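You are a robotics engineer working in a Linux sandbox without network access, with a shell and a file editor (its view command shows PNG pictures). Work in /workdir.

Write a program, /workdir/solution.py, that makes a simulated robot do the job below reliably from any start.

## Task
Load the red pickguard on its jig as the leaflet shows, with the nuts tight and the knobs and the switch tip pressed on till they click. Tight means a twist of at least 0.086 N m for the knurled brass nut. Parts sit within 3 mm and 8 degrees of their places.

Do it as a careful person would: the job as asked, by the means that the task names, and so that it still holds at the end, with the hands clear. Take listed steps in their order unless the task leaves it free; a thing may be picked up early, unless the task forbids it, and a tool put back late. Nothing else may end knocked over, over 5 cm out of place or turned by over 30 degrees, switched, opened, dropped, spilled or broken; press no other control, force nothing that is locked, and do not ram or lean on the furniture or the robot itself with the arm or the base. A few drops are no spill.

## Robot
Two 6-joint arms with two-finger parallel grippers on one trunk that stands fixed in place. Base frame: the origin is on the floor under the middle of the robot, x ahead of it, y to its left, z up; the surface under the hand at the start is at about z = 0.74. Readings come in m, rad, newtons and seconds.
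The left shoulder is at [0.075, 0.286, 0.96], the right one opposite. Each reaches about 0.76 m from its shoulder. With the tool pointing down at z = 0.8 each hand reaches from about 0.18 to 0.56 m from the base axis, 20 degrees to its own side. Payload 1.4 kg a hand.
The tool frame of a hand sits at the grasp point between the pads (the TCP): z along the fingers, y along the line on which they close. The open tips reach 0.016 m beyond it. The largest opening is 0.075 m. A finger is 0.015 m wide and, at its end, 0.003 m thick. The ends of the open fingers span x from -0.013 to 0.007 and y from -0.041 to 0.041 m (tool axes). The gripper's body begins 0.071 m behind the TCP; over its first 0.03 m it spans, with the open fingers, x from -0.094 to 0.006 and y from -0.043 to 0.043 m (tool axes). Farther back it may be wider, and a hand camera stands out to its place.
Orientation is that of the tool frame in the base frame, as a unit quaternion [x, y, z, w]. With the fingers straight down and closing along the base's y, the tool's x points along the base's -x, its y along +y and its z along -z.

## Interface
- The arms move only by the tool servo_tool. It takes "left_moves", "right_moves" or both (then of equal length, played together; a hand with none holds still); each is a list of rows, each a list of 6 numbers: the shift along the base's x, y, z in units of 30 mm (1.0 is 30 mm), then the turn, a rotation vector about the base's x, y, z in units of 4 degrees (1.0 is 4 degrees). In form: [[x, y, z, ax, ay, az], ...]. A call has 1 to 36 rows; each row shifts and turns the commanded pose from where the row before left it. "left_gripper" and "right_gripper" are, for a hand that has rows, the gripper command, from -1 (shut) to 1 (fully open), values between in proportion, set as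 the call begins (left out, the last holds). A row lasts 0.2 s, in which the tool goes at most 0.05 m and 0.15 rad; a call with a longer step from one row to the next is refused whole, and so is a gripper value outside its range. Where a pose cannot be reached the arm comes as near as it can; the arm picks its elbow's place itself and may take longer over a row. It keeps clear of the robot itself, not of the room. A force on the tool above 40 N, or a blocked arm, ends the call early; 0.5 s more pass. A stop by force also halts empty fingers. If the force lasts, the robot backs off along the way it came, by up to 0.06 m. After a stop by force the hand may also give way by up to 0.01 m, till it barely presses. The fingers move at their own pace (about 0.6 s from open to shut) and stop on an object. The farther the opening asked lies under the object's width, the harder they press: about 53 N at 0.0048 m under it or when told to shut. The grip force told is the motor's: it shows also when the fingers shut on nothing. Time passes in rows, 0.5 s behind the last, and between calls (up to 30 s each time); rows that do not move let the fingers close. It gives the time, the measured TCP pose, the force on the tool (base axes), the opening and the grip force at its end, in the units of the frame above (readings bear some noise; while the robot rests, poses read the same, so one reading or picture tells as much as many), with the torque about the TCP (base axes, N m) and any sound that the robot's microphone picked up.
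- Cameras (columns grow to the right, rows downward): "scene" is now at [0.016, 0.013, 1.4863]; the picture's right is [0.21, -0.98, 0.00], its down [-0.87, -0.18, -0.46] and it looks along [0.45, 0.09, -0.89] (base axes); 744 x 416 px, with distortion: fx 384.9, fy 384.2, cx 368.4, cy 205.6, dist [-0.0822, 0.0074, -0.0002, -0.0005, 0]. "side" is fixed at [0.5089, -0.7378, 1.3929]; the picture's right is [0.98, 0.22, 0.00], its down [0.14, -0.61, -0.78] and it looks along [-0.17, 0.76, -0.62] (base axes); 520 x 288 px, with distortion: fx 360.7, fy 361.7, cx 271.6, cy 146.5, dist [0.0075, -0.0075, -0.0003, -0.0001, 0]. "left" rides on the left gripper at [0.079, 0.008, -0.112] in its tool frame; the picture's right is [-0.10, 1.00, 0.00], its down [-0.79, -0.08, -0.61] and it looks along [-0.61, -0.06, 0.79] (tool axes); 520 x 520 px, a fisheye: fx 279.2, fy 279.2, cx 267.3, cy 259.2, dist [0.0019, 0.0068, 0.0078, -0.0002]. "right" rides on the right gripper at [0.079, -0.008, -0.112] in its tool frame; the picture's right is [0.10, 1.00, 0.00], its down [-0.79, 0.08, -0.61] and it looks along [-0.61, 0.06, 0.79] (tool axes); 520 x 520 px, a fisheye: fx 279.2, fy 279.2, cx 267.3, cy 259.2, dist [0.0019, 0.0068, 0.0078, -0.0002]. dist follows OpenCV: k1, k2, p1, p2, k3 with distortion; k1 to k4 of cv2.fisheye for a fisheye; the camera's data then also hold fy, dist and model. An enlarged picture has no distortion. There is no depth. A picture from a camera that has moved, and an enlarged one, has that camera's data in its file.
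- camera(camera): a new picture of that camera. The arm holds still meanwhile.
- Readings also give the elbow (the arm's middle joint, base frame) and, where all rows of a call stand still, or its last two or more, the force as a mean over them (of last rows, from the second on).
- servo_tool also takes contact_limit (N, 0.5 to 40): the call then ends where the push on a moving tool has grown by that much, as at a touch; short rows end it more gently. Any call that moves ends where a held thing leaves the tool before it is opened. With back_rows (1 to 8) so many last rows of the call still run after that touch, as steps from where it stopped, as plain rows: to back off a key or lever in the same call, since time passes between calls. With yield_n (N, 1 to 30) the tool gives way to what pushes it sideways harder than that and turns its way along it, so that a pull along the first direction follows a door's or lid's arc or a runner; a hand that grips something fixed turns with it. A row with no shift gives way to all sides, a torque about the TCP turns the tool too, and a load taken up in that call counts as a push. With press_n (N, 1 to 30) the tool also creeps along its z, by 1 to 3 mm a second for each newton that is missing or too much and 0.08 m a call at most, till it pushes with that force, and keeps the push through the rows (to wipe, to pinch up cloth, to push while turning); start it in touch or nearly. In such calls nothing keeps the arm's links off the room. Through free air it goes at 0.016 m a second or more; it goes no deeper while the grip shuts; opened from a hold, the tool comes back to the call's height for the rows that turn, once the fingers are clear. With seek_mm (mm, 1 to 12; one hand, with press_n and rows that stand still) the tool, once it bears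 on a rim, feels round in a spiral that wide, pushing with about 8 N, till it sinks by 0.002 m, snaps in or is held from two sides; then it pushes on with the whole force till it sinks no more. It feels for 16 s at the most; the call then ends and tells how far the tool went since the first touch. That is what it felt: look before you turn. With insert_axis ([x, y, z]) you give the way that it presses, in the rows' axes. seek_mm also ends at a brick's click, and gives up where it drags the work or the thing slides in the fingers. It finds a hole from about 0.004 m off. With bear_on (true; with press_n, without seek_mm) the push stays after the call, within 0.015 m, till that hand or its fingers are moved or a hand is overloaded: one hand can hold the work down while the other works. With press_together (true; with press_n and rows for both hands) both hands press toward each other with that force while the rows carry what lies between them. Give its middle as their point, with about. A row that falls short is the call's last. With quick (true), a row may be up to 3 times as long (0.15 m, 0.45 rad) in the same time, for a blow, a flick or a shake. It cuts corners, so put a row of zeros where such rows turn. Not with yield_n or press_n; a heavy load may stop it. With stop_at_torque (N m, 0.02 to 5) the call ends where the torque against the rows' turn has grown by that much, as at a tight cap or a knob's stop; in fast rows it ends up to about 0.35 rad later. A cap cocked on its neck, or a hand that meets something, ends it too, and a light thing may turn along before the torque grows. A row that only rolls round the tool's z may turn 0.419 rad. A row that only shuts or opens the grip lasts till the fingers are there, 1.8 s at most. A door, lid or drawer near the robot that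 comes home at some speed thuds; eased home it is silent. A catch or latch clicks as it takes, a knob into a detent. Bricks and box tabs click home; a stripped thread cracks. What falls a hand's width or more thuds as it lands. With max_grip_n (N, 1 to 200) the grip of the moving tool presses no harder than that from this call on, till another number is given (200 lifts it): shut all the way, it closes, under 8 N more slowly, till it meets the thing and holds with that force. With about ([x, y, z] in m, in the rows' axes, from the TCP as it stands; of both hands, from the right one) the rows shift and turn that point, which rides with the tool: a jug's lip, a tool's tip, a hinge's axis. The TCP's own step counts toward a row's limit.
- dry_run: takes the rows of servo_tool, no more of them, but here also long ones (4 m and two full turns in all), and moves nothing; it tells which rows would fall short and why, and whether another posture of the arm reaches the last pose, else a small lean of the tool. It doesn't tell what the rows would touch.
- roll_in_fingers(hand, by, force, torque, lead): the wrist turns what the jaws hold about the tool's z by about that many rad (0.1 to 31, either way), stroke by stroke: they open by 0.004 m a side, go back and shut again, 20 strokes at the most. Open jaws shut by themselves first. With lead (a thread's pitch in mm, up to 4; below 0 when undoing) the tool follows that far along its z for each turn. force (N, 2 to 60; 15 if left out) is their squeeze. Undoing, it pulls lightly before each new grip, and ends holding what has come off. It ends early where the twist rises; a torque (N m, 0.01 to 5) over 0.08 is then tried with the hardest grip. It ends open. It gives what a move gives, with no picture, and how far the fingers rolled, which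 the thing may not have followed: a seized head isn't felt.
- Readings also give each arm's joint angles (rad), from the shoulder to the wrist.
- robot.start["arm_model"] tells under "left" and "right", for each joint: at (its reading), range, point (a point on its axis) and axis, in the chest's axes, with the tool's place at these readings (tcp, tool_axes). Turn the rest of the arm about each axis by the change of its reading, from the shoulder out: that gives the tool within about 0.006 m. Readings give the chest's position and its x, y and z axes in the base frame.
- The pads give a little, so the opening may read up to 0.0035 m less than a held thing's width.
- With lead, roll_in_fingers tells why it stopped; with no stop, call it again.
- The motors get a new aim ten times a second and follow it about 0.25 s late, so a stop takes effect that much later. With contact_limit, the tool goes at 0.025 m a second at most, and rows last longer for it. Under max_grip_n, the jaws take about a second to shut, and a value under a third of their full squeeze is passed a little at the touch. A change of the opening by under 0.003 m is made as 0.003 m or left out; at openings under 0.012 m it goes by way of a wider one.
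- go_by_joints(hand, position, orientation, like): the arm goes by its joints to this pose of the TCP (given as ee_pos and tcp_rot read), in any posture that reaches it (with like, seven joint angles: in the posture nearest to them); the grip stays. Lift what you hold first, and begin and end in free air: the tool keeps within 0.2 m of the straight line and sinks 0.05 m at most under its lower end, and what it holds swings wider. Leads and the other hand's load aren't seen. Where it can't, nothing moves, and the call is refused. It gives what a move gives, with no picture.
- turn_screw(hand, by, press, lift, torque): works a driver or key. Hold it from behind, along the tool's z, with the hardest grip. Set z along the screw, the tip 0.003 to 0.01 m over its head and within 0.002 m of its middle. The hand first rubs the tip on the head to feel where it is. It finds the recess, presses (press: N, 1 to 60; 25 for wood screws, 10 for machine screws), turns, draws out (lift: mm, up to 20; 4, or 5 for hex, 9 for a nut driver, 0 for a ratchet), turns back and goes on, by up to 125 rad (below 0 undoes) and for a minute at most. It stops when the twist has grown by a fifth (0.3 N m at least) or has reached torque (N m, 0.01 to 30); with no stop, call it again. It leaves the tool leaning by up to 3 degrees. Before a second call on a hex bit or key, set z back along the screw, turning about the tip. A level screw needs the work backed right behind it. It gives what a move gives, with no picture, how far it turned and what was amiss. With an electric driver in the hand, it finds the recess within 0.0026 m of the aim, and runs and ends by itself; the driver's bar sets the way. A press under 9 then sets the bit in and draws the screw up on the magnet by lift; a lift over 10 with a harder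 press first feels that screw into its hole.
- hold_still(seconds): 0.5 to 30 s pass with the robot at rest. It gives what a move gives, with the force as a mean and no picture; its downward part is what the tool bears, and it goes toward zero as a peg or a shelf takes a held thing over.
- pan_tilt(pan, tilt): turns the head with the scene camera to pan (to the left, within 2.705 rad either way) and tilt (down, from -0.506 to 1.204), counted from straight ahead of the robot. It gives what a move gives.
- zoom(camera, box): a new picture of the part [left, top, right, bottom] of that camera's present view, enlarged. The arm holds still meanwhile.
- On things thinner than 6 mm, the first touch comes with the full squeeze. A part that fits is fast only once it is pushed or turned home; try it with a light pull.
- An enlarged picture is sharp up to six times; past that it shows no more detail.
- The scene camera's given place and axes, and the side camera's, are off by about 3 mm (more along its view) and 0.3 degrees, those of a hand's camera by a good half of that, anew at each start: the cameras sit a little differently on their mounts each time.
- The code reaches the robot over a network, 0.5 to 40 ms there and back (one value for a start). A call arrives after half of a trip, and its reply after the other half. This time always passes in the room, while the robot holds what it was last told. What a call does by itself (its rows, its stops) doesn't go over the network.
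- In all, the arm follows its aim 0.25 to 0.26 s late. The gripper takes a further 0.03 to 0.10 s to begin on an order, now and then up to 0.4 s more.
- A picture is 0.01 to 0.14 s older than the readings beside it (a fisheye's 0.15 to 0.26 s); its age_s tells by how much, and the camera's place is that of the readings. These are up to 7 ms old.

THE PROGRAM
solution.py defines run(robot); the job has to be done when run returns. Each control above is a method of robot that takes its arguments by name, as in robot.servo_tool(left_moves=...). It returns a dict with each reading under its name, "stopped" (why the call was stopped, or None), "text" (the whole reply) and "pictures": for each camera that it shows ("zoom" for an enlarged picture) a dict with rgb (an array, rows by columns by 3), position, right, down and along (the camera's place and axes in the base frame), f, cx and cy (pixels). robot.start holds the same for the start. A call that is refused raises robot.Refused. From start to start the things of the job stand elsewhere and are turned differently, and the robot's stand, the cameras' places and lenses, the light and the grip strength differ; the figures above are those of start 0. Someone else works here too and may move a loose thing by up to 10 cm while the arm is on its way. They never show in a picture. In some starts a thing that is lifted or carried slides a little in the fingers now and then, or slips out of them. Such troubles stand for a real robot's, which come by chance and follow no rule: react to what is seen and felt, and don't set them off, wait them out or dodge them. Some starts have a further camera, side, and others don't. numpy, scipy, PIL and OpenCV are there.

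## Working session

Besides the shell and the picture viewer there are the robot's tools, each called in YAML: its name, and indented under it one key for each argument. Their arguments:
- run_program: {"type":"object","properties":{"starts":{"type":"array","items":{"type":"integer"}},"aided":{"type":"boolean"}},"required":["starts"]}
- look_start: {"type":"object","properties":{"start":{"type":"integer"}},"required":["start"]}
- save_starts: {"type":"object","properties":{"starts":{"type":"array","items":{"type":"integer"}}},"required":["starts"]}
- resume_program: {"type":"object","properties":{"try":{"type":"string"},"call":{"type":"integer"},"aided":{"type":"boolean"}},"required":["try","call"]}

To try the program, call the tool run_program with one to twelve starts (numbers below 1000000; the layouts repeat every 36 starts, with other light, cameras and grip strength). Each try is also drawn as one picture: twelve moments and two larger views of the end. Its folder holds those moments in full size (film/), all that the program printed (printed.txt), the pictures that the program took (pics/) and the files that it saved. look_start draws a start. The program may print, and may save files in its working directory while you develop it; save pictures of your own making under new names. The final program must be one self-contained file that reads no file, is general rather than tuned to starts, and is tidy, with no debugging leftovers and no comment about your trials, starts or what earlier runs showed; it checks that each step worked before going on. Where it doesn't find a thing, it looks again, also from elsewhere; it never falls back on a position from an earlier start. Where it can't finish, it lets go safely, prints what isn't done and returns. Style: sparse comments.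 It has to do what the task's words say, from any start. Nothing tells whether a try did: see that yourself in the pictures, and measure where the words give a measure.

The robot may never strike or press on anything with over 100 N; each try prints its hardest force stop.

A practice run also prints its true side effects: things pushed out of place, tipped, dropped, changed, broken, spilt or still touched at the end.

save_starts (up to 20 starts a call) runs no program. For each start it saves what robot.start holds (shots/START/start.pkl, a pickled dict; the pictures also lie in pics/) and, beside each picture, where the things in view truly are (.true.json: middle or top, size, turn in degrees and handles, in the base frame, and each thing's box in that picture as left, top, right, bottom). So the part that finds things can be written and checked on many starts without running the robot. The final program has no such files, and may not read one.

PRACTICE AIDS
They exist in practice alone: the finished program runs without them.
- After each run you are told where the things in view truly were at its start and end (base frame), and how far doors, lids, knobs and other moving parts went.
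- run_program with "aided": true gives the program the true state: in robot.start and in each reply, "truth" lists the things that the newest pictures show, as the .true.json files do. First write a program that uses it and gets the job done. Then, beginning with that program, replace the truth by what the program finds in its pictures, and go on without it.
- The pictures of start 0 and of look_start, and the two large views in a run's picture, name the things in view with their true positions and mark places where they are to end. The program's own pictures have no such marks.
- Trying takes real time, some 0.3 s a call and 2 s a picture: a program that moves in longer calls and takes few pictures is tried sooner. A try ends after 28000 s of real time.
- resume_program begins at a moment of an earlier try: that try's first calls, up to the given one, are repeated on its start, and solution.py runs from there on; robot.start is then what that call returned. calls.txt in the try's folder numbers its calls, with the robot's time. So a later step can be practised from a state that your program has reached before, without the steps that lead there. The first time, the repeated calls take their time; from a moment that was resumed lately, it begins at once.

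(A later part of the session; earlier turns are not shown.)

```bash
cd /workdir/dev; cat p3_fit.py p4_things.py p5_find.py
```

```text
def tones(view, blur):
    """Smoothed brightness and two colour differences, on a scale where equal ratios count alike."""
    cache = view.__dict__.setdefault("tones", {})
    if blur not in cache:
        image = np.log(cv2.GaussianBlur(view.rgb.astype(np.float32), (0, 0), blur) + 25)
        mix = np.array([[0.33, 0.42, 0.25], [0.8, 0, -0.8], [0.5, -1.0, 0.5]], np.float32)
        cache[blur] = cv2.transform(image, mix)
    return cache[blur]


def image_edges(view, C, samples):
    """Pixels and inward image normals of edge samples whose frame lies at C in the camera's."""
    uv = view.pixels(apply(C, samples[:, :3]))
    along = view.pixels(apply(C, samples[:, :3] + 1e-4 * samples[:, 3:6])) - uv
    along /= np.maximum(np.linalg.norm(along, axis=1, keepdims=True), 1e-9)
    return uv, np.c_[along[:, 1], -along[:, 0]]


def contrast(gradient, polarity):
    plain = np.sqrt((gradient ** 2).sum(-1))
    return np.where(polarity == 0, plain, np.maximum(gradient[..., 0] * polarity, 0))


def find_edges(view, uv, normal, polarity, reach):
    """How far along each normal the best edge lies, and its strength from 0 to 1."""
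    step = max(1.0, reach / 10)
    blur = 0.7 if step < 1.3 else 1.5 if step < 2.6 else 3.0
    offsets = np.arange(-np.ceil(reach / step) - 2, np.ceil(reach / step) + 3) * step
    line = uv[:, None] + normal[:, None] * offsets[:, None]
    side = normal[:, None, ::-1] * [1.2, -1.2] * step
    profile = sum(view.sample(line + k * side, tones(view, blur)) for k in (-1, 0, 1)) / 3
    response = contrast(profile[:, 2:] - profile[:, :-2], polarity[:, None])
    left, middle, right = response[:, :-2], response[:, 1:-1], response[:, 2:]
    strength = middle / (middle + 0.08)
    merit = strength * np.exp(-0.7 * (offsets[2:-2] / reach) ** 2) * ((middle >= left) & (middle > right))
    rows, best = np.arange(len(uv)), merit.argmax(1)
    a, b, c = left[rows, best], middle[rows, best], right[rows, best]
    fraction = np.clip(0.5 * (a - c) / np.minimum(a - 2 * b + c, -1e-6), -0.5, 0.5)
    return offsets[2:-2][best] + fraction * step, strength[rows, best] * (merit[rows, best] > 0)


def nudge(x):
    return pose(x[:3], rot(x[3:]))


def difference(A, B):
    """The small motion, in A's axes, that leads from A to B."""
    D = inv(A) @ B
    return np.r_[D[:3, 3], rotvec(D[:3, :3])]


Fit = namedtuple("Fit", "pose support count info")


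def fit_pose(views, edges, start, prior, sigma, reaches=(10, 6, 4, 2.5, 2.5), scatter=3.0):
    """Moves a pose till its edges lie on those in the pictures, held near prior by sigma.

    edges(view, pose) gives the samples that can be seen; sigma is in the prior's axes."""
    T = start
    stiffness = np.diag(1 / np.array(sigma, float) ** 2) if np.ndim(sigma) == 1 else sigma
    support, count, info = 0.0, 0, np.zeros((6, 6))
    for reach in reaches:
        found = []
        for view in views:
            samples = edges(view, T)
            uv, normal = image_edges(view, inv(view.T) @ T, samples)
            keep = view.inside(uv, 3)
            if keep.sum() > 3:
                samples, uv, normal = samples[keep], uv[keep], normal[keep]
                offset, strength = find_edges(view, uv, normal, samples[:, 6], reach)
                C = inv(view.T) @ T
                slopes = [((view.pixels(apply(C @ nudge(d), samples[:, :3])) - uv) * normal).sum(1) / 1e-5
                          for d in np.eye(6) * 1e-5]
                found.append(np.column_stack([offset, strength] + slopes))
        if not found:
            break
        found = np.vstack(found)
        offset, strength, J = found[:, 0], found[:, 1], found[:, 2:]
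        pull, x = difference(T, prior), np.zeros(6)
        for width in reach * np.array([1.0, 0.6, 0.4, 0.3, 0.25, 0.25]):
            weight = strength ** 2 / (1 + ((offset - J @ x) / width) ** 2) ** 2 / (scatter * reach * 0.15) ** 2
            info = (J * weight[:, None]).T @ J
            x = np.linalg.solve(info + stiffness, J.T @ (weight * offset) + stiffness @ pull)
        T = T @ nudge(x)
        support, count = float(np.mean(strength * np.exp(-0.5 * (offset - J @ x) ** 2))), len(found)
    return Fit(T, support, count, info)


def edge_maps(view, cell):
    """Coarse maps of edge strength for 16 directions: unsigned ones, then signed ones."""
    cache = view.__dict__.setdefault("maps", {})
    if cell not in cache:
        small = cv2.resize(tones(view, 0.7), None, fx=1 / cell, fy=1 / cell, interpolation=cv2.INTER_AREA)
        gx, gy = (cv2.Sobel(small, cv2.CV_32F, *d, scale=0.25) for d in ((1, 0), (0, 1)))
        along = [gx * np.cos(a) + gy * np.sin(a) for a in np.arange(16) * PI / 8]
        plain = [np.sqrt((g ** 2).sum(-1)) for g in along[:8]]
        maps = [plain[i] - 0.7 * plain[(i + 4) % 8] for i in range(8)] * 2
        maps += [g[..., 0] - 0.7 * np.abs(along[(i + 4) % 16][..., 0]) for i, g in enumerate(along)]
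        maps = np.maximum(np.array(maps, np.float32), 0)
        cache[cell] = maps / (maps + 0.1)
    return cache[cell]


def shift_scores(view, T, samples, cell, span):
    """How well the edges match when their image is shifted by up to span cells."""
    uv, normal = image_edges(view, inv(view.T) @ T, samples)
    maps = edge_maps(view, cell)
    layer = np.round(np.arctan2(normal[:, 1], normal[:, 0]) * 8 / PI + 8 * (samples[:, 6] < 0)).astype(int) % 16
    layer += 16 * (samples[:, 6] != 0)
    total, size = np.zeros((2 * span + 1,) * 2, np.float32), 2 * span + 1
    for k, (u, v) in zip(layer, np.round((uv + 0.5) / cell - 0.5).astype(int) - span):
        u0, v0 = max(u, 0), max(v, 0)
        patch = maps[k, v0:max(v + size, 0), u0:max(u + size, 0)]
        total[v0 - v:v0 - v + patch.shape[0], u0 - u:u0 - u + patch.shape[1]] += patch
    return total / max(len(samples), 1)


TABLE, JIG_TOP = 0.74, 0.77
POLES = (np.arange(6) - 2.5) * 10.35
COIL_SPOTS = [(82, 34, 90), (22, 34, 90), (-38, 34, 80)]
POT_SPOTS = [(-38, -39, -90), (-83, -49, -90), (-118, -75, -90)]
SWITCH_SPOT = (14, -58, 40)
PEGS = [(116, 78), (120, -46), (-30, -84), (-70, 88)]
GUARD_FACE = np.array([
    [136.8, 87.7], [80.5, 99.3], [-85.7, 99.3], [-85.7, 75.8], [-64, 75.8], [-64, -7.2], [-108.8, -7.2],
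    [-138.2, -38.6], [-138.2, -100.5], [24.5, -100.5], [74.6, -62.4], [136.8, -62.4], [136.8, -30.2],
    [119.4, 4.8], [107.1, 4.8], [107.1, 63.9], [136.8, 63.9]])


def jig_shape():
    marks = [mark(box(296, 220), 0, 1, 6.0), mark(rectangle(-127, -113, 11.3, 86.6), 0, 0, 5.0)]
    marks += [mark(placed(tapered(42.5, 11, 27.1, 4.3), *spot), 0, -1, 3.0) for spot in COIL_SPOTS]
    for spot in POT_SPOTS:
        marks += [mark(placed(ring(12.9, 12)[2:11], *spot), 0, -1, 3.0, closed=False),
                  mark(placed(rectangle(10, 19, -9.5, 9.5), *spot), 0, -1, 3.0, closed=False)]
    marks += [mark(placed(box(40.8, 12.8), *SWITCH_SPOT), 0, -1, 3.0)] + [mark(ring(7, 16, peg), 5) for peg in PEGS]
    return Shape([], marks, bulk=[prism(box(296, 220), -30, 0)] + [prism(ring(7, 12, peg), 0, 5) for peg in PEGS])


def guard_shape():
    marks = [mark(GUARD_FACE, 2.3, -1, 4.0), mark(placed(box(30, 4.4), *SWITCH_SPOT), 2.3)]
    marks += [mark(placed(stadium(71.8, 19.6, 6), *spot), 2.3, 0, 3.0) for spot in COIL_SPOTS]
    marks += [mark(ring(5.1, 12, spot[:2]), 2.3) for spot in POT_SPOTS]
    pieces = [[0, 1, 2, 3, 16], [4, 5, 14, 15], [5, 6, 7, 8, 9, 10], [5, 10, 11, 12, 13]]
    return Shape([], marks, bulk=[prism(GUARD_FACE[piece], 0, 2.3) for piece in pieces])


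# A grip: directions of closing in degrees, width, height of the fingertips, and places along the part, in mm.
Grip = namedtuple("Grip", "directions width tips places cost", defaults=(((0, 0),), 0.0))
Kind = namedtuple("Kind", "name shape period grips")
ROUND, ACROSS, LENGTHWISE = tuple(range(0, 360, 15)), (90, 270), (0, 180)
ALONG = ((0, 0), (-10, 0), (10, 0))

JIG = Kind("jig", jig_shape(), 2 * PI, ())
GUARD = Kind("pickguard", guard_shape(), 2 * PI, [Grip(ACROSS, 25.5, -3, ((-76.5, 87.5),))])
COIL = Kind("coil", Shape(
    [prism(tapered(42, 10.5, 27, 4.2), 0, 2.5), prism(stadium(64.4, 13.3), 2.5, 16), prism(stadium(65.8, 14.8), 16, 17.8)],
    [mark(ring(2.6, 10, (x, 0)), 19.1, 1) for x in POLES], creases=False),
    PI, [Grip(ACROSS, 14.8, 10, ALONG), Grip(LENGTHWISE, 65.8, 10, cost=0.3)])
COVER = Kind("cover", Shape([prism(stadium(70, 18.2), 0, 17.5)], [mark(ring(2.6, 10, (x, 0)), 17.9, -1) for x in POLES]),
             PI, [Grip(ACROSS, 18.2, 7, ALONG), Grip(LENGTHWISE, 70, 8, cost=0.7)])
POT = Kind("pot", Shape(
    [lathe((12, 0), (12, 10.2)), lathe((11.8, 10.2), (11.8, 12.3)), prism(rectangle(6, 18.5, -9.1, 9.1), 9, 10.2),
     lathe((4.75, 12.3), (4.75, 21), n=16), lathe((3, 21), (3, 34.6), (2.2, 35.6), n=12)]),
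    2 * PI, [Grip(ROUND, 9.5, 14.8)])
SWITCH = Kind("switch", Shape(
    [prism(box(39.6, 11.6), 4, 19.5), prism(box(39.6, 11.6), 19.5, 28.7), prism(box(50, 11.9), 28.7, 30),
     prism(box(6.7, 2.2), 30, 37), lathe((1.45, 37), (1.45, 45.3), (0.5, 46.3), n=10)], bulk=[prism(box(38, 10), 0, 4)]),
    PI, [Grip(ACROSS, 11.8, 24, ALONG), Grip(LENGTHWISE, 50, 25, cost=0.5)])
NUT = Kind("nut", Shape([lathe((6.9, 0), (7.5, 0.6), (7.5, 4.2), (6.9, 5))], [mark(ring(5, 16), 5, -1), mark(ring(7.5, 28), 4.2)]),
           0, [Grip(ROUND, 15, 0.6)])
KNOB = Kind("knob", Shape([lathe((9.5, 0), (9.5, 15.5), (8.25, 17.3), (4, 18.7))],
                          [mark(ring(9.5, 28), 15.5), mark(ring(8.25, 28), 17.3)]), 0, [Grip(ROUND, 19, 4)])
TIP = Kind("switch tip", Shape([lathe((5.5, 0), (5.5, 11.9), (4.8, 13.5), (2.5, 14.7), n=20)],
                               [mark(ring(2.4, 10), 0, face=(0, 0, -1))], step=1.5), 0, [Grip(ROUND, 11, 3)])


class Thing:
    def __init__(self, kind, T):
        self.kind, self.shape, self.pose = kind, kind.shape, T

    def centre(self):
        return apply(self.pose, self.shape.centre)


FINGER_SIDE = np.array([[7, 16], [-3, 16], [-55, -36], [-94, -48], [-94, -71], [7, -71]], float)


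def finger_thickness(x, z):
    return np.interp(16 - z, [0, 25, 60, 87], [3, 8, 27, 27])


def finger_solid():
    inner = [[x, 0, z] for x, z in FINGER_SIDE[[0, 1, 2, 5]]] + [[-55, 0, -71]]
    return Solid(inner + [[7, 3, 16], [-3, 3, 16], [7, 30, -45], [-55, 22, -45], [7, 30, -71]])


FINGER = finger_solid()
PALM = Solid(prism(rectangle(-96, 8, -65, 65), -220, -64))


def hand_hides(eye, pts, opening):
    """Which points, in the tool's axes, lie behind the fingers or the palm."""
    hidden = PALM.hides(eye, pts, 0.002)
    for flip in ([1, 1, 1], [1, -1, 1]):
        shift = [0, opening / 2, 0]
        hidden |= FINGER.hides(eye * flip - shift, pts * flip - shift, 0.0012)
    return hidden


def hand_points():
    """Points on the hand in mm, and for each how far it moves with the opening."""
    rim = np.vstack([np.linspace(a, b, n, endpoint=False) for a, b, n in zip(
        FINGER_SIDE, np.roll(FINGER_SIDE, -1, 0), (3, 9, 4, 2, 4, 1))] + [[[7, z] for z in (-45, -30, -15, -5, 3, 9, 13)]])
    fingers = [[x, s * y, z, s / 2] for x, z in rim for s in (1, -1) for y in (0, finger_thickness(x, z))]
    body = [[x, y, z, 0] for x in (-94, -60, -27, 6) for y in (-43, -15, 15, 43) for z in (-71, -101)]
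    body += [[x, y, z, 0] for z, r in ((-125, 32), (-165, 42), (-205, 45)) for x, y in ring(r, 8, (-44, 0))]
    body += [[x, y, z, 0] for x in (64, 94) for y in (-22, 0, 22) for z in (-103, -133)] + [[35, 0, -115, 0]]
    return np.array(fingers + body, float)


HAND = hand_points()


def visible_edges(view, thing, T, others):
    """The thing's edge samples at pose T that neither the other things nor the hand hide."""
    eye = view.T[:3, 3]
    edges = thing.shape.edges[thing.shape.shown(apply(inv(T), eye))]
    edges = edges[view.inside(view.project(apply(T, edges[:, :3])), -30)]
    pts = apply(T, edges[:, :3])
    hidden = np.zeros(len(pts), bool)
    for other in others:
        if other is not thing:
            back = inv(other.pose)
            hidden |= other.shape.hides(apply(back, eye), apply(back, pts), -0.0003 if other.kind is JIG else -0.00005)
    if view.tool is not None:
        back = inv(view.tool)
        hidden |= hand_hides(apply(back, eye), apply(back, pts), view.width)
    return edges[~hidden]


def carried(edges, T):
    return np.c_[apply(T, edges[:, :3]), edges[:, 3:6] @ T[:3, :3].T, edges[:, 6]]


def best_shift(view, poses, edges, reach, cell=3):
    """The best match of one of these poses, slid along its level by up to reach; with its score."""
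    best = (-1.0, None)
    for T in poses:
        samples = edges(view, T)
        if len(samples) < 8:
            continue
        middle = apply(T, samples[:, :3].mean(0))
        span = int(reach * view.f[0] / norm(middle - view.T[:3, 3]) / cell) + 1
        scores = cv2.GaussianBlur(shift_scores(view, T, samples[::1 + len(samples) // 250], cell, span), (0, 0), 0.7)
        row, column = np.unravel_index(scores.argmax(), scores.shape)
        if scores[row, column] > best[0]:
            there = view.on_plane(view.project(middle) + cell * np.array([column - span, row - span]), middle[2])
            best = (float(scores[row, column]), shifted(T, there - middle))
    return best


def turned(T, angle, about):
    return pose(about, rot_z(angle)) @ pose(-np.asarray(about)) @ T


def world_prior(T, shift, turn):
    """Stiffness in a pose's own axes for errors of these sizes along and about the base's."""
    R = np.kron(np.eye(2), T[:3, :3])
    return R.T @ np.diag(1 / np.r_[shift, turn] ** 2) @ R
```

```bash
cd /workdir/dev; cat p6_arm.py p7_plan.py
```

```text
FULL_OPENING = 0.075
STIFFNESS = np.array([80.0, 80.0, 80.0, 10.0, 10.0, 10.0])
SLACK = np.array([2.3, 0.7, 0.3, 0.3, 1.0, 0.5]) * 1e-3
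MOST_LEAD = np.array([4, 6, 6, 30, 30, 15]) * 1e-3
# Calibration: joint offsets, the root's displacement, the camera's displacement, sag for each N m.
MODEL_MEAN = np.r_[np.zeros(18), 0, 0.7, 0.7, 5, 20, 0] * 1e-3
MODEL_SIGMA = np.r_[30, 30, 30, 60, 60, 60, 10, 10, 10, 12, 12, 12, 2, 2, 2, 3.5, 3.5, 3.5, 0.1, 0.5, 0.7, 4, 15, 0.1] * 1e-3


class Failed(Exception):
    pass


def eased(q0, q1, side, step=0.035, turn=0.11):
    """Joint values along a straight way in joint space, slow at both ends."""
    probes = [fk(side, q0 + (q1 - q0) * s) for s in np.linspace(0, 1, 7)]
    gaps = np.array([difference(a, b) for a, b in zip(probes, probes[1:])])
    n = 6 * max(np.linalg.norm(gaps[:, :3], axis=1).max() / step, np.linalg.norm(gaps[:, 3:], axis=1).max() / turn)
    speeds = np.ones(int(np.ceil(n)) + 2)
    speeds[[0, -1]], speeds[-2] = 0.3, 0.7
    return [q0 + (q1 - q0) * s for s in np.cumsum(speeds) / speeds.sum()]


class Arm:
    """One arm: its readings, where they put the hand in the workplace, and moves that allow for friction."""

    def __init__(self, robot, side):
        self.robot, self.side = robot, side
        self.model, self.drift = MODEL_MEAN.copy(), np.eye(4)
        self.play, self.bias, self.drag = np.zeros(6), np.zeros(6), np.zeros(6)
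        self.q = None
        self.read(robot.start)
        self.aim, self.lost = fk(side, self.q), True
        self.opening, self.calm, self.lead = FULL_OPENING, True, np.zeros(6)

    def read(self, reply):
        j = np.array(reply[self.side + "_joint angles"])[[0, 1, 3, 4, 5, 6]] - [0, 0, 0, 0, PI / 2, 0]
        q = j * ([-1, 1, 1, 1, 1, 1] if self.side == "left" else [1, 1, 1, 1, -1, -1])
        T, J = fk(self.side, q), jacobian(self.side, q)
        turn = Rotation.from_quat(reply[self.side + "_tcp_rot"]).as_matrix() @ T[:3, :3].T
        miss = np.r_[reply[self.side + "_ee_pos"] - T[:3, 3], rotvec(turn)]
        spread = np.diag([0.01, 0.01, 0.01, 1.5, 1.5, 1.5])
        self.note(q + J.T @ np.linalg.solve(J @ J.T + spread, miss))
        self.width, self.reply = reply[self.side + "_width"], reply
        return reply

    def note(self, q):
        if self.q is not None:
            self.play = np.clip(self.play + q - self.q, -SLACK, SLACK)
        self.q = q

    def true_pose(self, q, play, model):
        bent = q - play + model[:6] + model[18:] * gravity_torque(self.side, q)
        return self.root(model) @ fk(self.side, bent)

    def root(self, model):
        return self.drift @ pose(ARM_ROOT[self.side]) @ nudge(model[6:12]) @ pose(-ARM_ROOT[self.side])

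    def tool(self, q=None):
        return self.true_pose(self.q if q is None else q, self.play, self.model)

    def rough_joints(self, T):
        return ik(self.side, inv(self.root(self.model)) @ T) - self.model[:6] - self.model[18:] * [0, 9, 5, 0.5, 0, 0]

    def joints(self, T):
        q = ik(self.side, inv(self.root(self.model)) @ T) - self.model[:6]
        if not np.isfinite(q).all():
            raise Failed("a pose is out of reach")
        q = q - self.model[18:] * gravity_torque(self.side, q)
        return q + np.clip(self.play + q - self.q, -SLACK, SLACK)

    def friction(self, q):
        load = np.abs(gravity_torque(self.side, q))
        return np.array([3.0, 1.3 * load[1], 8.0, 3.5 + 5 * load[3], 5.0, 5.0]) * 1e-3 + self.drag

    def resync(self):
        """Makes the commanded pose known again, and takes off any push."""
        self.aim, self.lost = fk(self.side, self.q + self.bias), False
        self.read(self.robot.go_by_joints(hand=self.side, position=self.aim[:3, 3].tolist(),
                                          orientation=Rotation.from_matrix(self.aim[:3, :3]).as_quat().tolist()))

    def rows(self, aims):
        rows = []
        for q in aims:
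            T = fk(self.side, np.clip(q, JOINT_LOW + 0.002, JOINT_HIGH - 0.002))
            row = np.r_[(T[:3, 3] - self.aim[:3, 3]) / 0.03, rotvec(T[:3, :3] @ self.aim[:3, :3].T) / np.radians(4)]
            parts = int(max(norm(row[:3]) / 1.6, norm(row[3:]) / 2.1)) + 1
            rows += [(row.round(9) / parts).tolist()] * parts
            self.aim = T
        return rows

    def send(self, aims, still=0, **options):
        """Plays joint aims; tells whether all of them ran."""
        if self.lost:
            self.resync()
        rows, self.calm = self.rows(aims) + [[0.0] * 6] * still, still > 1 or not aims
        for i in range(0, len(rows), 36):
            reply = self.read(self.robot.servo_tool(**{self.side + "_moves": rows[i:i + 36]}, **options))
            if reply["stopped"] or any("out of reach" in key for key in reply):
                self.lost = True
                return False
        return True

    def follow(self, path, push=None, still=0, **options):
        """Goes through these joint values, each joint led by its friction; push adds a force row by row."""
        aims, before, start = [], self.q, self.q
        for i, q in enumerate(path):
            way = np.clip((q - before) / 0.0006, -1, 1) * (np.abs(path[-1] - start) + 4 * np.abs(q - before) > 0.002)
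            aims.append(q + way * self.friction(q) + self.bias + (0 if push is None else push[i]))
            before = q
        for q in path[:-1]:
            self.note(q)
        done = self.send(aims, still, **options)
        if done and push is None:
            self.learn(aims[-1], way, 0.08)
        return done

    def learn(self, aim, way, rate):
        miss = np.clip(aim - self.q - way * self.friction(self.q) - self.bias, -0.008, 0.008) * (np.abs(way) == 1)
        self.bias = np.clip(self.bias + rate * miss, -0.02, 0.02)
        self.drag = np.clip(self.drag + rate * miss * way, -0.002, 0.008)

    def step(self, change, growth=0.0015):
        """One small move of some joints; the others rest in the middle of their friction."""
        way, before = np.sign(change), self.q
        self.lead = np.where(self.lead * way > 0, self.lead, 0)
        self.send([self.q + change + way * 0.85 * self.friction(self.q) + self.bias + self.lead])
        stuck = (self.q - before) * way < 0.3 * np.abs(change)
        self.lead = np.clip(self.lead + growth * way * stuck, -MOST_LEAD, MOST_LEAD) * np.where(stuck, 1, 0.5)

    def line(self, T, step=0.012):
        A = self.tool()
        shift, turn = T[:3, 3] - A[:3, 3], rotvec(T[:3, :3] @ A[:3, :3].T)
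        speeds = np.ones(int(max(norm(shift) / step, norm(turn) / 0.08)) + 2)
        speeds[-1] = 0.4
        return [self.joints(pose(A[:3, 3] + s * shift, rot(s * turn) @ A[:3, :3])) for s in np.cumsum(speeds) / speeds.sum()]

    def move(self, T, step=0.012, **options):
        if not self.follow(self.line(T, step), **options) or norm((self.tool() - T)[:3, 3]) > 0.012:
            raise Failed("the %s arm was stopped" % self.side)

    def settle(self, goal, hold=np.eye(4), within=0.001, reach=0.02, rise=0.0, tries=6):
        """Small steps of shoulder and wrist till a frame held by the hand is at goal; gives what is left.

        reach weighs the heading. With rise, it stops that high, where the shoulder alone would carry it on to goal."""
        for attempt in range(tries + 1):
            P, J = self.tool() @ hold, jacobian(self.side, self.q, hold[:3, 3])
            miss = np.r_[goal[:3, 3] - P[:3, 3], rotvec(goal[:3, :3] @ P[:3, :3].T)[2] * (reach > 0)]
            slope = J[:2, 1] / J[2, 1] * (rise > 0)
            miss[:3] -= np.r_[slope * miss[2], -rise]
            error = max(norm(miss[:2]), abs(miss[3]) * reach)
            level = abs(miss[2]) < max(0.4 * rise, within)
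            if (level and error < within) or attempt == tries:
                return error
            J = np.vstack([J[:2] - np.outer(slope, J[2]), J[2], J[5]])
            joints, aims = ([3, 4, 5], [0, 1, 3]) if level else ([1, 3, 4, 5], [0, 1, 2, 3])
            change = np.zeros(6)
            change[joints] = np.linalg.solve(J[np.ix_(aims, joints)], miss[aims])
            self.step(change * (np.abs(change) * [0, 0.5, 0, 0.25, 0.18, reach] > 0.5 * within))

    def feel(self, goal, hold, reach, sink, tries=12):
        """Lowers a held frame lightly onto goal's level and slides it toward goal; tells whether it sank in."""
        for _ in range(tries):
            P, J = self.tool() @ hold, jacobian(self.side, self.q, hold[:3, 3])
            miss = np.r_[goal[:3, 3] - P[:3, 3], rotvec(goal[:3, :3] @ P[:3, :3].T)[2] * (reach > 0)]
            if miss[2] > sink:
                return True
            miss[:2] -= J[:2, 1] / J[2, 1] * min(miss[2], 0)
            change = np.zeros(6)
            change[3:] = np.linalg.solve(J[[0, 1, 5], 3:], miss[[0, 1, 3]])
            change *= np.abs(change) * [0, 0, 0, 0.25, 0.18, reach] > 0.00015
            change[1] = (miss[2] - sink - 0.001) / J[2, 1]
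            self.step(change, 0.003)
        return goal[2, 3] - (self.tool() @ hold)[2, 3] > sink

    def yielding(self, force, point, torque=(0, 0, 0)):
        """How far the joints' aims must lie beyond the joints for a point of the tool to push with this force."""
        return jacobian(self.side, self.q, point).T @ np.r_[force, torque] / STIFFNESS

    def grip_options(self, opening):
        self.opening = float(np.clip(opening, 0, FULL_OPENING))
        return {self.side + "_gripper": 2 * self.opening / FULL_OPENING - 1}

    def grip(self, opening, **options):
        self.send([], still=1, **self.grip_options(opening), **options)

    def picture(self, point, radius):
        """An enlarged picture of a ball round a point, with the camera's true pose."""
        if not self.calm:
            self.send([], still=1)
        lens = self.lens()
        local = apply(inv(lens.T), point)
        half = float(np.clip(lens.f[0] * np.arctan2(radius, norm(local)), 42, 200))
        u, v = np.clip(lens.pixels(local), half, lens.w - half)
        reply = self.robot.zoom(camera=self.side, box=[u - half, v - half, u + half, v + half])
        if self.side + "_ee_pos" in reply:
            self.read(reply)
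        view = View(reply["pictures"]["zoom"])
        view.arm, view.mount, view.width = self, inv(fk(self.side, self.q)) @ view.T, self.width
        view.q, view.play = self.q, self.play
        self.place_view(view)
        return view

    def mount_error(self, model):
        return pose(CAMERA_PLACE) @ nudge(model[12:18]) @ pose(-CAMERA_PLACE)

    def place_view(self, view):
        view.tool = self.true_pose(view.q, view.play, self.model)
        view.T = view.tool @ self.mount_error(self.model) @ view.mount

    def lens(self, tool=None):
        view = View(self.robot.start["pictures"][self.side])
        first = pose(self.robot.start[self.side + "_ee_pos"],
                     Rotation.from_quat(self.robot.start[self.side + "_tcp_rot"]).as_matrix())
        view.T = (self.tool() if tool is None else tool) @ self.mount_error(self.model) @ inv(first) @ view.T
        return view

    def calibrate(self, sightings):
        """Fits the model to pictures: each gives a known pose as seen from the camera, and how sure that is."""
        def misses(model):
            out = [(model - MODEL_MEAN) / MODEL_SIGMA]
            for view, seen, anchor, weight in sightings:
                camera = self.true_pose(view.q, view.play, model) @ self.mount_error(model) @ view.mount
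                out.append(weight @ difference(camera @ seen, anchor))
            return np.concatenate(out)

        self.model = least_squares(misses, self.model, x_scale=MODEL_SIGMA, loss="soft_l1", f_scale=2.0, max_nfev=8).x
        return float(np.sqrt(np.mean(misses(self.model) ** 2)))


CAMERA_PLACE = np.array([0.079, 0.0, -0.112])


CELL = 0.001
MAP_LOW, MAP_SIZE = np.array([0.0, -0.75]), (1000, 1600)
SLAB_LOW, SLAB_HIGH = np.array([-0.3, -0.435, 0.798]), np.array([0.163, 0.435, 0.863])
HAND_FAR = np.linalg.norm(HAND[:, [0, 2]] - [2, 16], axis=1) * MM
LEANS = np.radians([-30, -22, -12, 0, 12, 22, 32, 42, 50])
HOVER = 0.028


def map_cells(xy):
    return np.round((np.asarray(xy)[..., :2] - MAP_LOW) / CELL).astype(np.int32)


class Relief:
    """The heights of all that stands on the table, and copies of them that are widened by some mm."""

    def __init__(self, ground, things):
        self.heights = ground.copy()
        for thing in things:
            for solid in thing.shape.solids:
                corners = apply(thing.pose, solid.corners)
                cells = map_cells(corners)
                low = np.clip(cells.min(0), 0, MAP_SIZE)
                patch = self.heights[low[0]:cells[:, 0].max() + 1, low[1]:cells[:, 1].max() + 1]
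                if patch.size:
                    mask = cv2.fillConvexPoly(np.zeros(patch.shape, np.uint8), cv2.convexHull((cells - low)[:, ::-1].astype(np.int32)), 1)
                    patch[mask > 0] = np.maximum(patch[mask > 0], corners[:, 2].max())
        self.widened = {}

    def height(self, pts, spread):
        if spread not in self.widened:
            self.widened[spread] = cv2.dilate(self.heights, cv2.getStructuringElement(cv2.MORPH_ELLIPSE, (2 * spread + 1,) * 2))
        cells = np.clip(map_cells(pts), 0, np.array(MAP_SIZE) - 1)
        return self.widened[spread][cells[..., 0], cells[..., 1]]

    def room(self, tools, opening, spread=2):
        """How far each of these hands could sink before it comes too near to anything."""
        pts = hand_in(tools, opening)
        near = HAND_FAR < 0.045
        gaps = [pts[:, part, 2] - self.height(pts[:, part], s) - 0.05 * np.maximum(HAND_FAR[part] - 0.012, 0)
                for part, s in ((near, spread), (~near, spread + 6))]
        return np.minimum(gaps[0].min(1), gaps[1].min(1))


def hand_in(tools, opening):
    pts = np.einsum("nij,pj->npi", tools[:, :3, :3], HAND[:, :3] * MM) + tools[:, None, :3, 3]
    return pts + (np.reshape(opening, (-1, 1)) * HAND[:, 3])[..., None] * tools[:, None, :3, 1]


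def slab_gap(arm, tools, opening):
    """Distance from the robot's own platform, by the worse of the true pose and the read one."""
    def gaps_of(poses, openings):
        pts = hand_in(poses, openings)
        outside = np.maximum(SLAB_LOW - pts, pts - SLAB_HIGH)
        return (np.linalg.norm(np.maximum(outside, 0), axis=-1) + np.minimum(outside.max(-1), 0)).min(1)

    opening, gaps = np.broadcast_to(opening, len(tools)), np.full(len(tools), 0.1)
    near = np.flatnonzero(tools[:, 0, 3] < 0.38)
    gaps[near] = gaps_of(tools[near], opening[near])
    near = np.flatnonzero((gaps > 0) & (gaps < 0.035))
    if len(near):
        read = np.array([fk(arm.side, q) for q in np.nan_to_num(arm.rough_joints(tools[near]))])
        gaps[near] = np.minimum(gaps[near], gaps_of(read, opening[near]))
    return gaps


HOME = np.array([0, 0.2, 1.55, 1.2, 0, 0])
PARKED = {"left": np.array([1.9, 0.2, 1.55, 1.39, 0, 0]), "right": np.array([-1.9, 0.2, 1.55, 1.39, 0, 0])}


def finger_pose(point, direction, lean):
    """The tool's pose with its lowest corner at point's height and the fingertips' middle over point."""
    R = rot_y(-lean) @ DOWN
    side = np.c_[FINGER_SIDE[:, 0], np.zeros(len(FINGER_SIDE)), FINGER_SIDE[:, 1]] @ R.T
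    rim = np.vstack([np.linspace(side[i - 1], side[i], 60) for i in range(3)])
    tip = rim[rim[:, 2] < rim[:, 2].min() + 3.5]
    turn = rot_z(direction - PI / 2)
    return pose(point - turn @ [(tip[:, 0].min() + tip[:, 0].max()) / 2, 0, tip[:, 2].min()] * MM, turn @ R)


Grasps = namedtuple("Grasps", "poses widths leans costs")


def upright_grasps(kind):
    """Tool poses in the axes of an upright part."""
    rows = []
    for grip in kind.grips:
        for direction in np.radians(grip.directions):
            for place in grip.places:
                for lean in LEANS:
                    T = finger_pose(np.r_[place, grip.tips] * MM, direction, lean)
                    rows.append((T, grip.width * MM, lean, grip.cost + 0.01 * norm(np.subtract(place, grip.places[0])) + 0.6 * (lean - 0.1) ** 2))
    return Grasps(*map(np.array, zip(*rows)))


def gape(width):
    return np.minimum(width + 0.014, FULL_OPENING)


def ease(arm, tools, widths, relief, rise=HOVER):
    """The cost of bringing the hand down to each of these poses; infinite where it can't be done."""
    shape = tools.shape[:-2]
    tools, opening = tools.reshape(-1, 4, 4), np.broadcast_to(gape(widths), shape).ravel()
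    above = pose((0, 0, rise)) @ tools
    margin = np.minimum(joint_margin(arm.rough_joints(tools)), joint_margin(arm.rough_joints(above)))
    cost = np.full(len(tools), np.inf)
    for chunk in np.array_split(np.flatnonzero(margin > 0.035), 1 + len(tools) // 4000):
        chunk = chunk[relief.room(tools[chunk], opening[chunk]) > -0.0005]
        gap = np.minimum(slab_gap(arm, tools[chunk], opening[chunk]), slab_gap(arm, above[chunk], opening[chunk]))
        tight = relief.room(tools[chunk], opening[chunk], 6) < -0.0005
        cost[chunk] = (np.where(gap > 0.005, 0, np.inf) + 40 * np.maximum(0.02 - gap, 0) + 0.6 * tight
                       + 5 * np.maximum(0.2 - margin[chunk], 0))
    return cost.reshape(shape)


Leg = namedtuple("Leg", "arm grasp width goal final")


def plan_legs(arms, grasps, start, goals, spots, relief, last=None, depth=3):
    """The cheapest first carry on the way from start to one of the goals, by way of spots on the table.

    last(arm) gives an extra cost for each goal and grasp of the final carry."""
    def costs(poses):
        return np.array([ease(arm, poses[:, None] @ grasps.poses, grasps.widths, relief) for arm in arms])

    at_start, at_goal = costs(start[None])[:, 0], costs(goals)
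    if last:
        at_goal = at_goal + np.array([last(arm) for arm in arms])
    finish = at_goal.min(1) + grasps.costs
    direct = at_start + finish
    a, g = np.unravel_index(direct.argmin(), direct.shape)
    best = (direct[a, g], Leg(arms[a], grasps.poses[g], grasps.widths[g], goals[at_goal[a, :, g].argmin()], True))
    if best[0] > 1.0 and len(spots):
        at_spot = costs(spots) + 0.5 * grasps.costs
        remaining = (at_spot + finish[:, None]).min((0, 2))
        for _ in range(depth - 2):
            onward = (at_spot + remaining[:, None]).min(1)
            remaining = np.minimum(remaining, 1.2 + (at_spot + onward[:, None]).min((0, 2)))
        total = 1.2 + at_start[:, None] + at_spot + remaining[:, None]
        a, s, g = np.unravel_index(total.argmin(), total.shape)
        if total[a, s, g] < best[0]:
            best = (total[a, s, g], Leg(arms[a], grasps.poses[g], grasps.widths[g], spots[s], False))
    return best[1] if np.isfinite(best[0]) else None


def route(arm, goal, relief, opening, load=None):
    """Joint values from where the arm is to goal, over whatever stands between; load is points in the tool's axes."""
    def lifted(q, rise):
        T = arm.tool(q)
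        inward = unit(np.r_[ARM_ROOT[arm.side][:2] - T[:2, 3], 0])
        for pull in (0.0, 0.3, -0.5, 0.8):
            raised_q = arm.rough_joints(shifted(T, rise * (inward * pull + [0, 0, 1]))) - arm.rough_joints(T) + q
            if joint_margin(raised_q) > 0.02 and slab_gap(arm, arm.tool(raised_q)[None], opening)[0] > 0.005:
                return raised_q
        return q

    def spare(a, b):
        tools = np.array([arm.tool(a + (b - a) * s) for s in np.linspace(0, 1, int(np.abs(b - a).max() / 0.025) + 2)])
        room = relief.room(tools, opening, 8).min()
        if load is not None:
            pts = np.einsum("nij,pj->npi", tools[:, :3, :3], load) + tools[:, None, :3, 3]
            room = min(room, (pts[..., 2] - relief.height(pts, 8)).min())
        return min(room, 2 * slab_gap(arm, tools, opening).min())

    ways = [[lifted(arm.q, rise), lifted(goal, rise)] for rise in (0, 0.012, 0.025, 0.045, 0.07, 0.1, 0.14)]
    for a, b in ways[2::2]:
        middle = np.r_[(a[0] + b[0]) / 2, HOME[1:4] + [0.15, 0, -0.2], (a[4:] + b[4:]) / 2]
        ways += [[a, middle, b], [a, np.r_[a[0], middle[1:4], a[4:]], np.r_[b[0], middle[1:4], b[4:]], b]]
    best = (-np.inf, None)
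    for way in ways:
        room = min(spare(a, b) for a, b in zip(way, way[1:]))
        if room > best[0] + 0.001:
            best = (room, way)
        if room > 0.012:
            break
    if best[0] < 0:
        raise Failed("there is no clear way for the %s arm" % arm.side)
    stops = [arm.q] + best[1] + [goal]
    return [q for a, b in zip(stops, stops[1:]) if np.abs(b - a).max() > 1e-4 for q in eased(a, b, arm.side)] or [goal]
```

```bash
cd /workdir/dev; cat p8_job.py
```

```text
# Each step: kind, where on the jig, and in mm the height of its base when home and where it first touches.
Step = namedtuple("Step", "kind spot seat entry")
STEPS = ([Step(COIL, spot, -8.0, 0.0) for spot in COIL_SPOTS] + [Step(COVER, spot, -3.2, 11.0) for spot in COIL_SPOTS]
         + [Step(POT, spot, -8.0, 0.0) for spot in POT_SPOTS] + [Step(SWITCH, SWITCH_SPOT, -24.0, 0.0)]
         + [Step(GUARD, (0, 0, 0), 5.0, 27.6)])


def above(T, height):
    return shifted(T, [0, 0, height])


class Job:
    def __init__(self, robot):
        self.robot = robot
        self.arms = [Arm(robot, side) for side in SIDES]
        self.active, self.load, self.hold = None, None, None
        self.loose, self.mounted, self.ground = [], [], None

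    def things(self):
        return self.mounted + self.loose

    def relief(self, without=None):
        return Relief(self.ground, [thing for thing in self.things() if thing is not without and thing is not self.load])

    def park(self):
        arm, self.active = self.active, None
        if arm:
            arm.drift = np.eye(4)
            if not arm.follow(route(arm, PARKED[arm.side], self.relief(), arm.opening)):
                self.active = arm
                raise Failed("the %s arm was stopped on its way" % arm.side)

    def travel(self, arm, T, opening=None):
        if self.active is not arm:
            self.park()
            self.active = arm
        load = apply(self.hold, self.load.shape.corners) if self.load else None
        widest = arm.width if self.load else max(arm.opening, opening or 0)
        path = route(arm, arm.joints(T), self.relief(), widest, load)
        if not arm.follow(path, still=3, **({} if opening is None else arm.grip_options(opening))):
            raise Failed("the %s arm was stopped on its way" % arm.side)

    def fit_mounted(self, view, point, shift, turn, reach=0.0, reaches=(8, 5, 3, 2.5)):
        """Fits the jig with what is on it to a picture; the pose that it gives is that of point."""
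        frame = pose(point)

        def edges(view, T):
            seen = [carried(visible_edges(view, thing, thing.pose, self.things()), inv(frame) @ thing.pose) for thing in self.mounted]
            return np.vstack(seen)

        samples, start = edges(view, frame), frame
        if reach:
            tries = [above(turned(frame, a, point), h) for a in np.arange(-2, 3) * turn / 2 for h in (-0.7 * reach, 0, 0.7 * reach)]
            start = best_shift(view, tries, lambda *_: samples, 2.2 * reach, 4)[1]
        return fit_pose([view], lambda *_: samples, frame if start is None else start, frame, [shift] * 3 + [turn] * 3, reaches)

    def calibrate(self, arm):
        """Looks at the jig from many sides to learn where this arm's hand truly is."""
        rng, centre, relief = np.random.default_rng(1), self.jig.pose[:3, 3], self.relief()
        points = centre + rng.uniform([-0.1, -0.07, 0], [0.06, 0.07, 0], (3000, 3))
        turns = Rotation.from_euler("ZYZ", rng.uniform([-PI, 0, -PI], [PI, 0.9, PI], (3000, 3))).as_matrix() @ DOWN
        tools = np.array([pose(p - R @ (CAMERA_PLACE + d * np.array([-0.48, 0, 0.88])), R)
                          for p, R, d in zip(points, turns, rng.uniform(0.2, 0.3, 3000))])
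        q = arm.rough_joints(tools)
        keep = np.flatnonzero((joint_margin(q) > 0.12) & (q[:, 2] > 0.9) & (tools[:, 2, 2] * 0.88 - tools[:, 2, 0] * 0.48 < -0.55))
        keep = keep[(relief.room(tools[keep], 0.075, 25) > 0.04) & (slab_gap(arm, tools[keep], 0.075) > 0.03)]
        chosen = [keep[np.abs(q[keep, 4:]).sum(1).argmin()]]
        while len(chosen) < 9:
            gaps = np.linalg.norm((q[keep, None] - q[chosen]) * [3, 1.5, 1, 1, 1, 0.7], axis=-1).min(1)
            chosen.append(keep[gaps.argmax()])
        sightings, here = [], q[chosen[0]]
        while chosen:
            i = chosen.pop(int(np.abs(q[chosen] - here).max(1).argmin()))
            here = q[i]
            try:
                self.travel(arm, tools[i], FULL_OPENING)
            except Failed:
                continue
            view = arm.picture(points[i], 0.12)
            sure = len(sightings) >= 3
            fit = self.fit_mounted(view, points[i], 0.03, 0.03 if sure else 0.11, 0.006 if sure else 0.018, (18, 12, 8, 5, 3, 2.5))
            if fit.support > 0.45 and fit.count > 80:
                spread = np.linalg.inv(fit.info + np.eye(6)) + np.diag([0.0003] * 3 + [0.0015] * 3) ** 2
                sightings.append((view, inv(view.T) @ fit.pose, pose(points[i]), np.linalg.inv(np.linalg.cholesky(spread))))
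                misfit = arm.calibrate(sightings)
        if len(sightings) < 5 or misfit > 2.5:
            raise Failed("the %s hand's camera can't make out the jig" % arm.side)

    def see_loose(self, arm, thing):
        """Looks at a thing from above and corrects its pose; tells whether it is there."""
        view = arm.picture(thing.centre(), thing.shape.radius + 0.016)

        def edges(view, T):
            return visible_edges(view, thing, T, self.things())

        turns = (-0.06, 0, 0.06) if thing.kind.period else (0,)
        start = best_shift(view, [turned(thing.pose, a, thing.centre()) for a in turns], edges, 0.009)[1]
        if start is None:
            return False
        fit = fit_pose([view], edges, start, start, world_prior(start, [0.005, 0.005, 0.001], [0.006, 0.006, 0.1]), (10, 7, 5, 3, 2.5))
        if fit.support > 0.4:
            thing.pose = fit.pose
        return fit.support > 0.4

    def see_held(self, view, first=False):
        """Corrects where the part lies in the fingers."""
        thing, frame = self.load, view.tool @ pose((0, 0, 0.01))
        inner = inv(frame) @ view.tool @ self.hold

        def edges(view, T):
            return carried(visible_edges(view, thing, T @ inner, self.things()), inner)

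        fit = fit_pose([view], edges, frame, frame, [0.0007] * 3 + [0.02] * 3, (18, 13, 9, 6, 4, 2.5) if first else (8, 5, 3, 2.5))
        thing.pose = fit.pose @ inner
        self.hold = inv(view.tool) @ thing.pose
        return fit

    def refit(self, view, thing, shift=0.001, turn=0.02):
        """Corrects the place and heading of a part that stands on the jig."""
        fit = fit_pose([view], lambda view, T: visible_edges(view, thing, T, self.things()), thing.pose, thing.pose,
                       world_prior(thing.pose, [shift, shift, 0.00005], [0.0005, 0.0005, turn]), (7, 5, 3, 2.5))
        if fit.support > 0.4 and fit.count > 20:
            thing.pose = fit.pose

    def sight(self, arm, point, radius, target=None):
        """One picture that ties the hand to the jig, and the held part to the hand."""
        view = arm.picture(point, radius)
        if self.load:
            self.load.pose = view.tool @ self.hold
        fit = self.fit_mounted(view, point, 0.002, 0.004, reaches=(18, 12, 8, 5, 3, 2.5))
        if fit.support < 0.3:
            raise Failed("the jig can't be made out")
        arm.drift = pose(point) @ inv(fit.pose) @ arm.drift
        arm.place_view(view)
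        if self.load:
            self.see_held(view)
        if target:
            self.refit(view, target)
        return view

    def free_spots(self, thing, relief):
        x, y = np.meshgrid(np.arange(-0.19, 0.2, 0.01), np.arange(-0.35, 0.33, 0.01))
        pts = np.c_[x.ravel(), y.ravel()] + self.jig.pose[:2, 3]
        taken = (relief.heights > TABLE + 0.002).astype(np.uint8)
        cells = map_cells(pts)
        room = cv2.distanceTransform(1 - taken, cv2.DIST_L2, 5)[cells[:, 0], cells[:, 1]] * CELL
        room = np.minimum(room, 0.06) * (pts[:, 0] > SLAB_HIGH[0] + 0.05) - np.linalg.norm(thing.shape.corners[:, :2], axis=1).max()
        spots = []
        while room.max() > 0.005 and len(spots) < 16:
            spots.append(pts[room.argmax()])
            room[np.linalg.norm(pts - spots[-1], axis=1) < 0.07] = 0
        turns = np.arange(0, thing.kind.period or 0.1, PI / 12 if thing.kind.period == PI else PI / 6)
        return np.array([flat_pose(x, y, TABLE, a) for x, y in spots for a in turns])

    def pick(self, leg, thing):
        arm = leg.arm
        self.travel(arm, above(thing.pose @ leg.grasp, HOVER), gape(leg.width))
        expected = thing.pose
        if not self.see_loose(arm, thing):
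            raise Failed("the %s is not where it was" % thing.kind.name)
        T = thing.pose @ leg.grasp
        top = apply(thing.pose, thing.shape.corners)[:, 2].max()
        tips = hand_in(T[None], 0)[0, :, 2].min()
        if leg.width > 0.06:
            arm.move(above(T, top - tips + 0.004))
            arm.settle(above(T, top - tips + 0.004))
            self.see_loose(arm, thing)
            T = thing.pose @ leg.grasp
            arm.settle(above(T, top - tips + 0.004), within=0.0007)
        arm.move(above(T, 0.004), 0.008)
        arm.move(T)
        arm.settle(T)
        arm.grip(0)
        if not leg.width - 0.004 < arm.width < leg.width + 0.002:
            raise Failed("the fingers did not close on the %s" % thing.kind.name)
        hold = inv(arm.tool()) @ thing.pose
        self.load, self.hold = thing, shifted(hold, [0, inv(leg.grasp)[1, 3] - hold[1, 3], 0])
        arm.move(above(arm.tool(), HOVER), still=2)
        self.see_held(arm.picture(apply(arm.tool() @ self.hold, thing.shape.centre), thing.shape.radius + 0.008), True)

    def let_go(self, arm, height=HOVER):
        self.load.pose = arm.tool() @ self.hold
        arm.follow([arm.q])
        arm.grip(arm.width + 0.011)
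        self.load = None
        arm.move(above(arm.tool(), height), 0.008, still=2)

    def set_down(self, arm, goal):
        thing = self.load
        self.travel(arm, above(goal, HOVER) @ inv(self.hold))
        arm.move(above(goal, 0.003) @ inv(self.hold), 0.008)
        path = arm.line(above(goal, -0.002) @ inv(self.hold), 0.003)
        arm.follow(path)
        self.let_go(arm)
        thing.pose = flat_pose(*thing.pose[:2, 3], TABLE, yaw_of(thing.pose))

    def descend(self, arm, level, force):
        """Straight down till the part's base is at this level, with a push."""
        T = arm.tool()
        depth = (T @ self.hold)[2, 3] - level
        path = [arm.joints(above(T, -d)) for d in np.linspace(0, depth, int(depth / 0.003) + 3)[1:]]
        arm.follow(path, np.outer(np.linspace(0, 1, len(path)), arm.yielding([0, 0, -force], self.hold[:3, 3])), still=2)

    def insert(self, arm, step, seat):
        thing, depth = self.load, (step.entry - step.seat) * MM
        target = self.beneath(step, seat)
        relative = inv(target.pose) @ seat if target else None
        reach, radius = thing.shape.radius if thing.kind.period else 0.0, thing.shape.radius + 0.035
        goal = above(seat, depth)
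        self.travel(arm, above(goal, 0.02) @ inv(self.hold))
        arm.move(above(goal, 0.009) @ inv(self.hold), still=2)
        self.sight(arm, goal[:3, 3], radius, target)
        for offset in (0, 0.4, -0.4, 0, 0.8, -0.8, 0, 0):
            arm.settle(goal, self.hold, 0.0008, reach, 0.003)
            view = self.sight(arm, goal[:3, 3], radius, target)
            seat = target.pose @ relative if target else seat
            goal = above(seat, depth)
            aim = shifted(goal, unit((goal[:3, 3] - view.T[:3, 3]) * [1, 1, 0]) * offset * MM)
            arm.settle(aim, self.hold, 0.0004, reach, 0.002, 8)
            if arm.feel(aim, self.hold, reach, 0.002):
                self.descend(arm, seat[2, 3] - 0.001, 1.5)
                drift = arm.drift
                self.sight(arm, goal[:3, 3], radius)
                arm.drift = drift
                if goal[2, 3] - thing.pose[2, 3] > 0.6 * depth:
                    break
            arm.move(above(goal, 0.005) @ inv(self.hold))
        else:
            raise Failed("the %s does not go in" % thing.kind.name)
        self.let_go(arm)
        thing.pose = seat
        view = self.sight(arm, seat[:3, 3], radius)
        fit = fit_pose([view], lambda view, T: visible_edges(view, thing, T, self.things()), seat, seat, [0.002] * 3 + [0.03] * 3)
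        self.refit(view, thing)
        self.loose.remove(thing)
        self.mounted.append(thing)

    def beneath(self, step, seat):
        """The part that this one goes onto."""
        near = [thing for thing in self.mounted[1:] if thing.kind is not GUARD and norm(thing.pose[:2, 3] - seat[:2, 3]) < 0.005]
        return near[0] if near else None

    def lay_guard(self, arm, step, seat):
        thing, point = self.load, apply(seat, [-0.04, 0.02, 0.02])
        self.travel(arm, above(seat, 0.045) @ inv(self.hold))
        self.sight(arm, point, 0.2)
        for height, within in ((0.034, 0.001), (0.027, 0.0006), (0.017, 0.0006), (0.012, 0.0004)):
            arm.move(above(seat, height) @ inv(self.hold), 0.004, still=2)
            self.sight(arm, point, 0.2)
            inner = pose((-0.03, -0.02, 0))
            arm.settle(above(seat, height) @ inner, self.hold @ inner, within, 0.1)
            self.sight(arm, point, 0.2)
        arm.move(above(seat, -0.002) @ inv(self.hold), 0.002, still=2)
        self.sight(arm, point, 0.2)
        self.let_go(arm)
        thing.pose = seat
        view = self.sight(arm, point, 0.2)
        fit = fit_pose([view], lambda view, T: visible_edges(view, thing, T, self.things()), seat, seat, [0.004] * 3 + [0.05] * 3, (18, 12, 8, 5, 3, 2.5))
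        thing.pose = fit.pose
        self.loose.remove(thing)
        self.mounted.append(thing)

    def do(self, step):
        seat = self.jig.pose @ flat_pose(step.spot[0] * MM, step.spot[1] * MM, step.seat * MM, np.radians(step.spot[2]))
        spare = max(0.0, 1 - step.seat - min(grip.tips for grip in step.kind.grips)) * MM
        goals = np.array([seat @ pose((0, 0, spare), rot_z(a)) for a in np.arange(0, 2 * PI - 0.01, step.kind.period or PI / 12)])
        thing = min((thing for thing in self.loose if thing.kind is step.kind), key=lambda thing: thing.pose[0, 3])
        grasps = upright_grasps(step.kind)
        for _ in range(4):
            relief = Relief(self.ground, [other for other in self.things() if other not in (thing, self.beneath(step, seat))])
            leg = plan_legs(self.arms, grasps, thing.pose, goals, self.free_spots(thing, relief), relief)
            if leg is None:
                raise Failed("the %s is out of reach" % step.kind.name)
            leg.arm.drift = np.eye(4)
            self.pick(leg, thing)
            if leg.final:
                return (self.lay_guard if step.kind is GUARD else self.insert)(leg.arm, step, above(leg.goal, -spare))
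            self.set_down(leg.arm, leg.goal)

    def scene_view(self, box=None):
        reply = self.robot.camera(camera="scene") if box is None else self.robot.zoom(camera="scene", box=[float(b) for b in box])
        return View(reply["pictures"]["scene" if box is None else "zoom"])

    def find_jig(self):
        self.robot.pan_tilt(pan=0.12, tilt=1.05)
        wide = self.scene_view()
        self.jig = Thing(JIG, flat_pose(0.45, 0.1, JIG_TOP, 0))
        flat = level_view([wide], JIG_TOP, (0.1, -0.5), (0.85, 0.7), 0.0015)
        start = best_shift(flat, [turned(self.jig.pose, a, self.jig.centre()) for a in np.arange(-5, 6) * 0.03],
                           lambda *_: JIG.shape.edges, 0.35, 2)[1]
        views = []
        for dx in (-0.08, 0.08):
            u, v = wide.project(apply(start, [dx, 0, 0]))
            views.append(self.scene_view([u - 84, v - 47, u + 84, v + 47]))
        fit = fit_pose(views, lambda *_: JIG.shape.edges, start, start, [0.01, 0.01, 0.01, 0.008, 0.008, 0.03], (16, 12, 8, 5, 3, 2.5))
        if fit.support < 0.4:
            raise Failed("the jig is not in view")
        self.jig.pose = flat_pose(*fit.pose[:2, 3], JIG_TOP, yaw_of(fit.pose))
        self.scene_error = self.jig.pose @ inv(fit.pose)
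        self.mounted = [self.jig]

    def prepare(self):
        for arm in self.arms:
            arm.follow(eased(arm.q, PARKED[arm.side], arm.side))
        self.find_jig()
        self.survey()
        for arm in self.arms:
            self.calibrate(arm)
```

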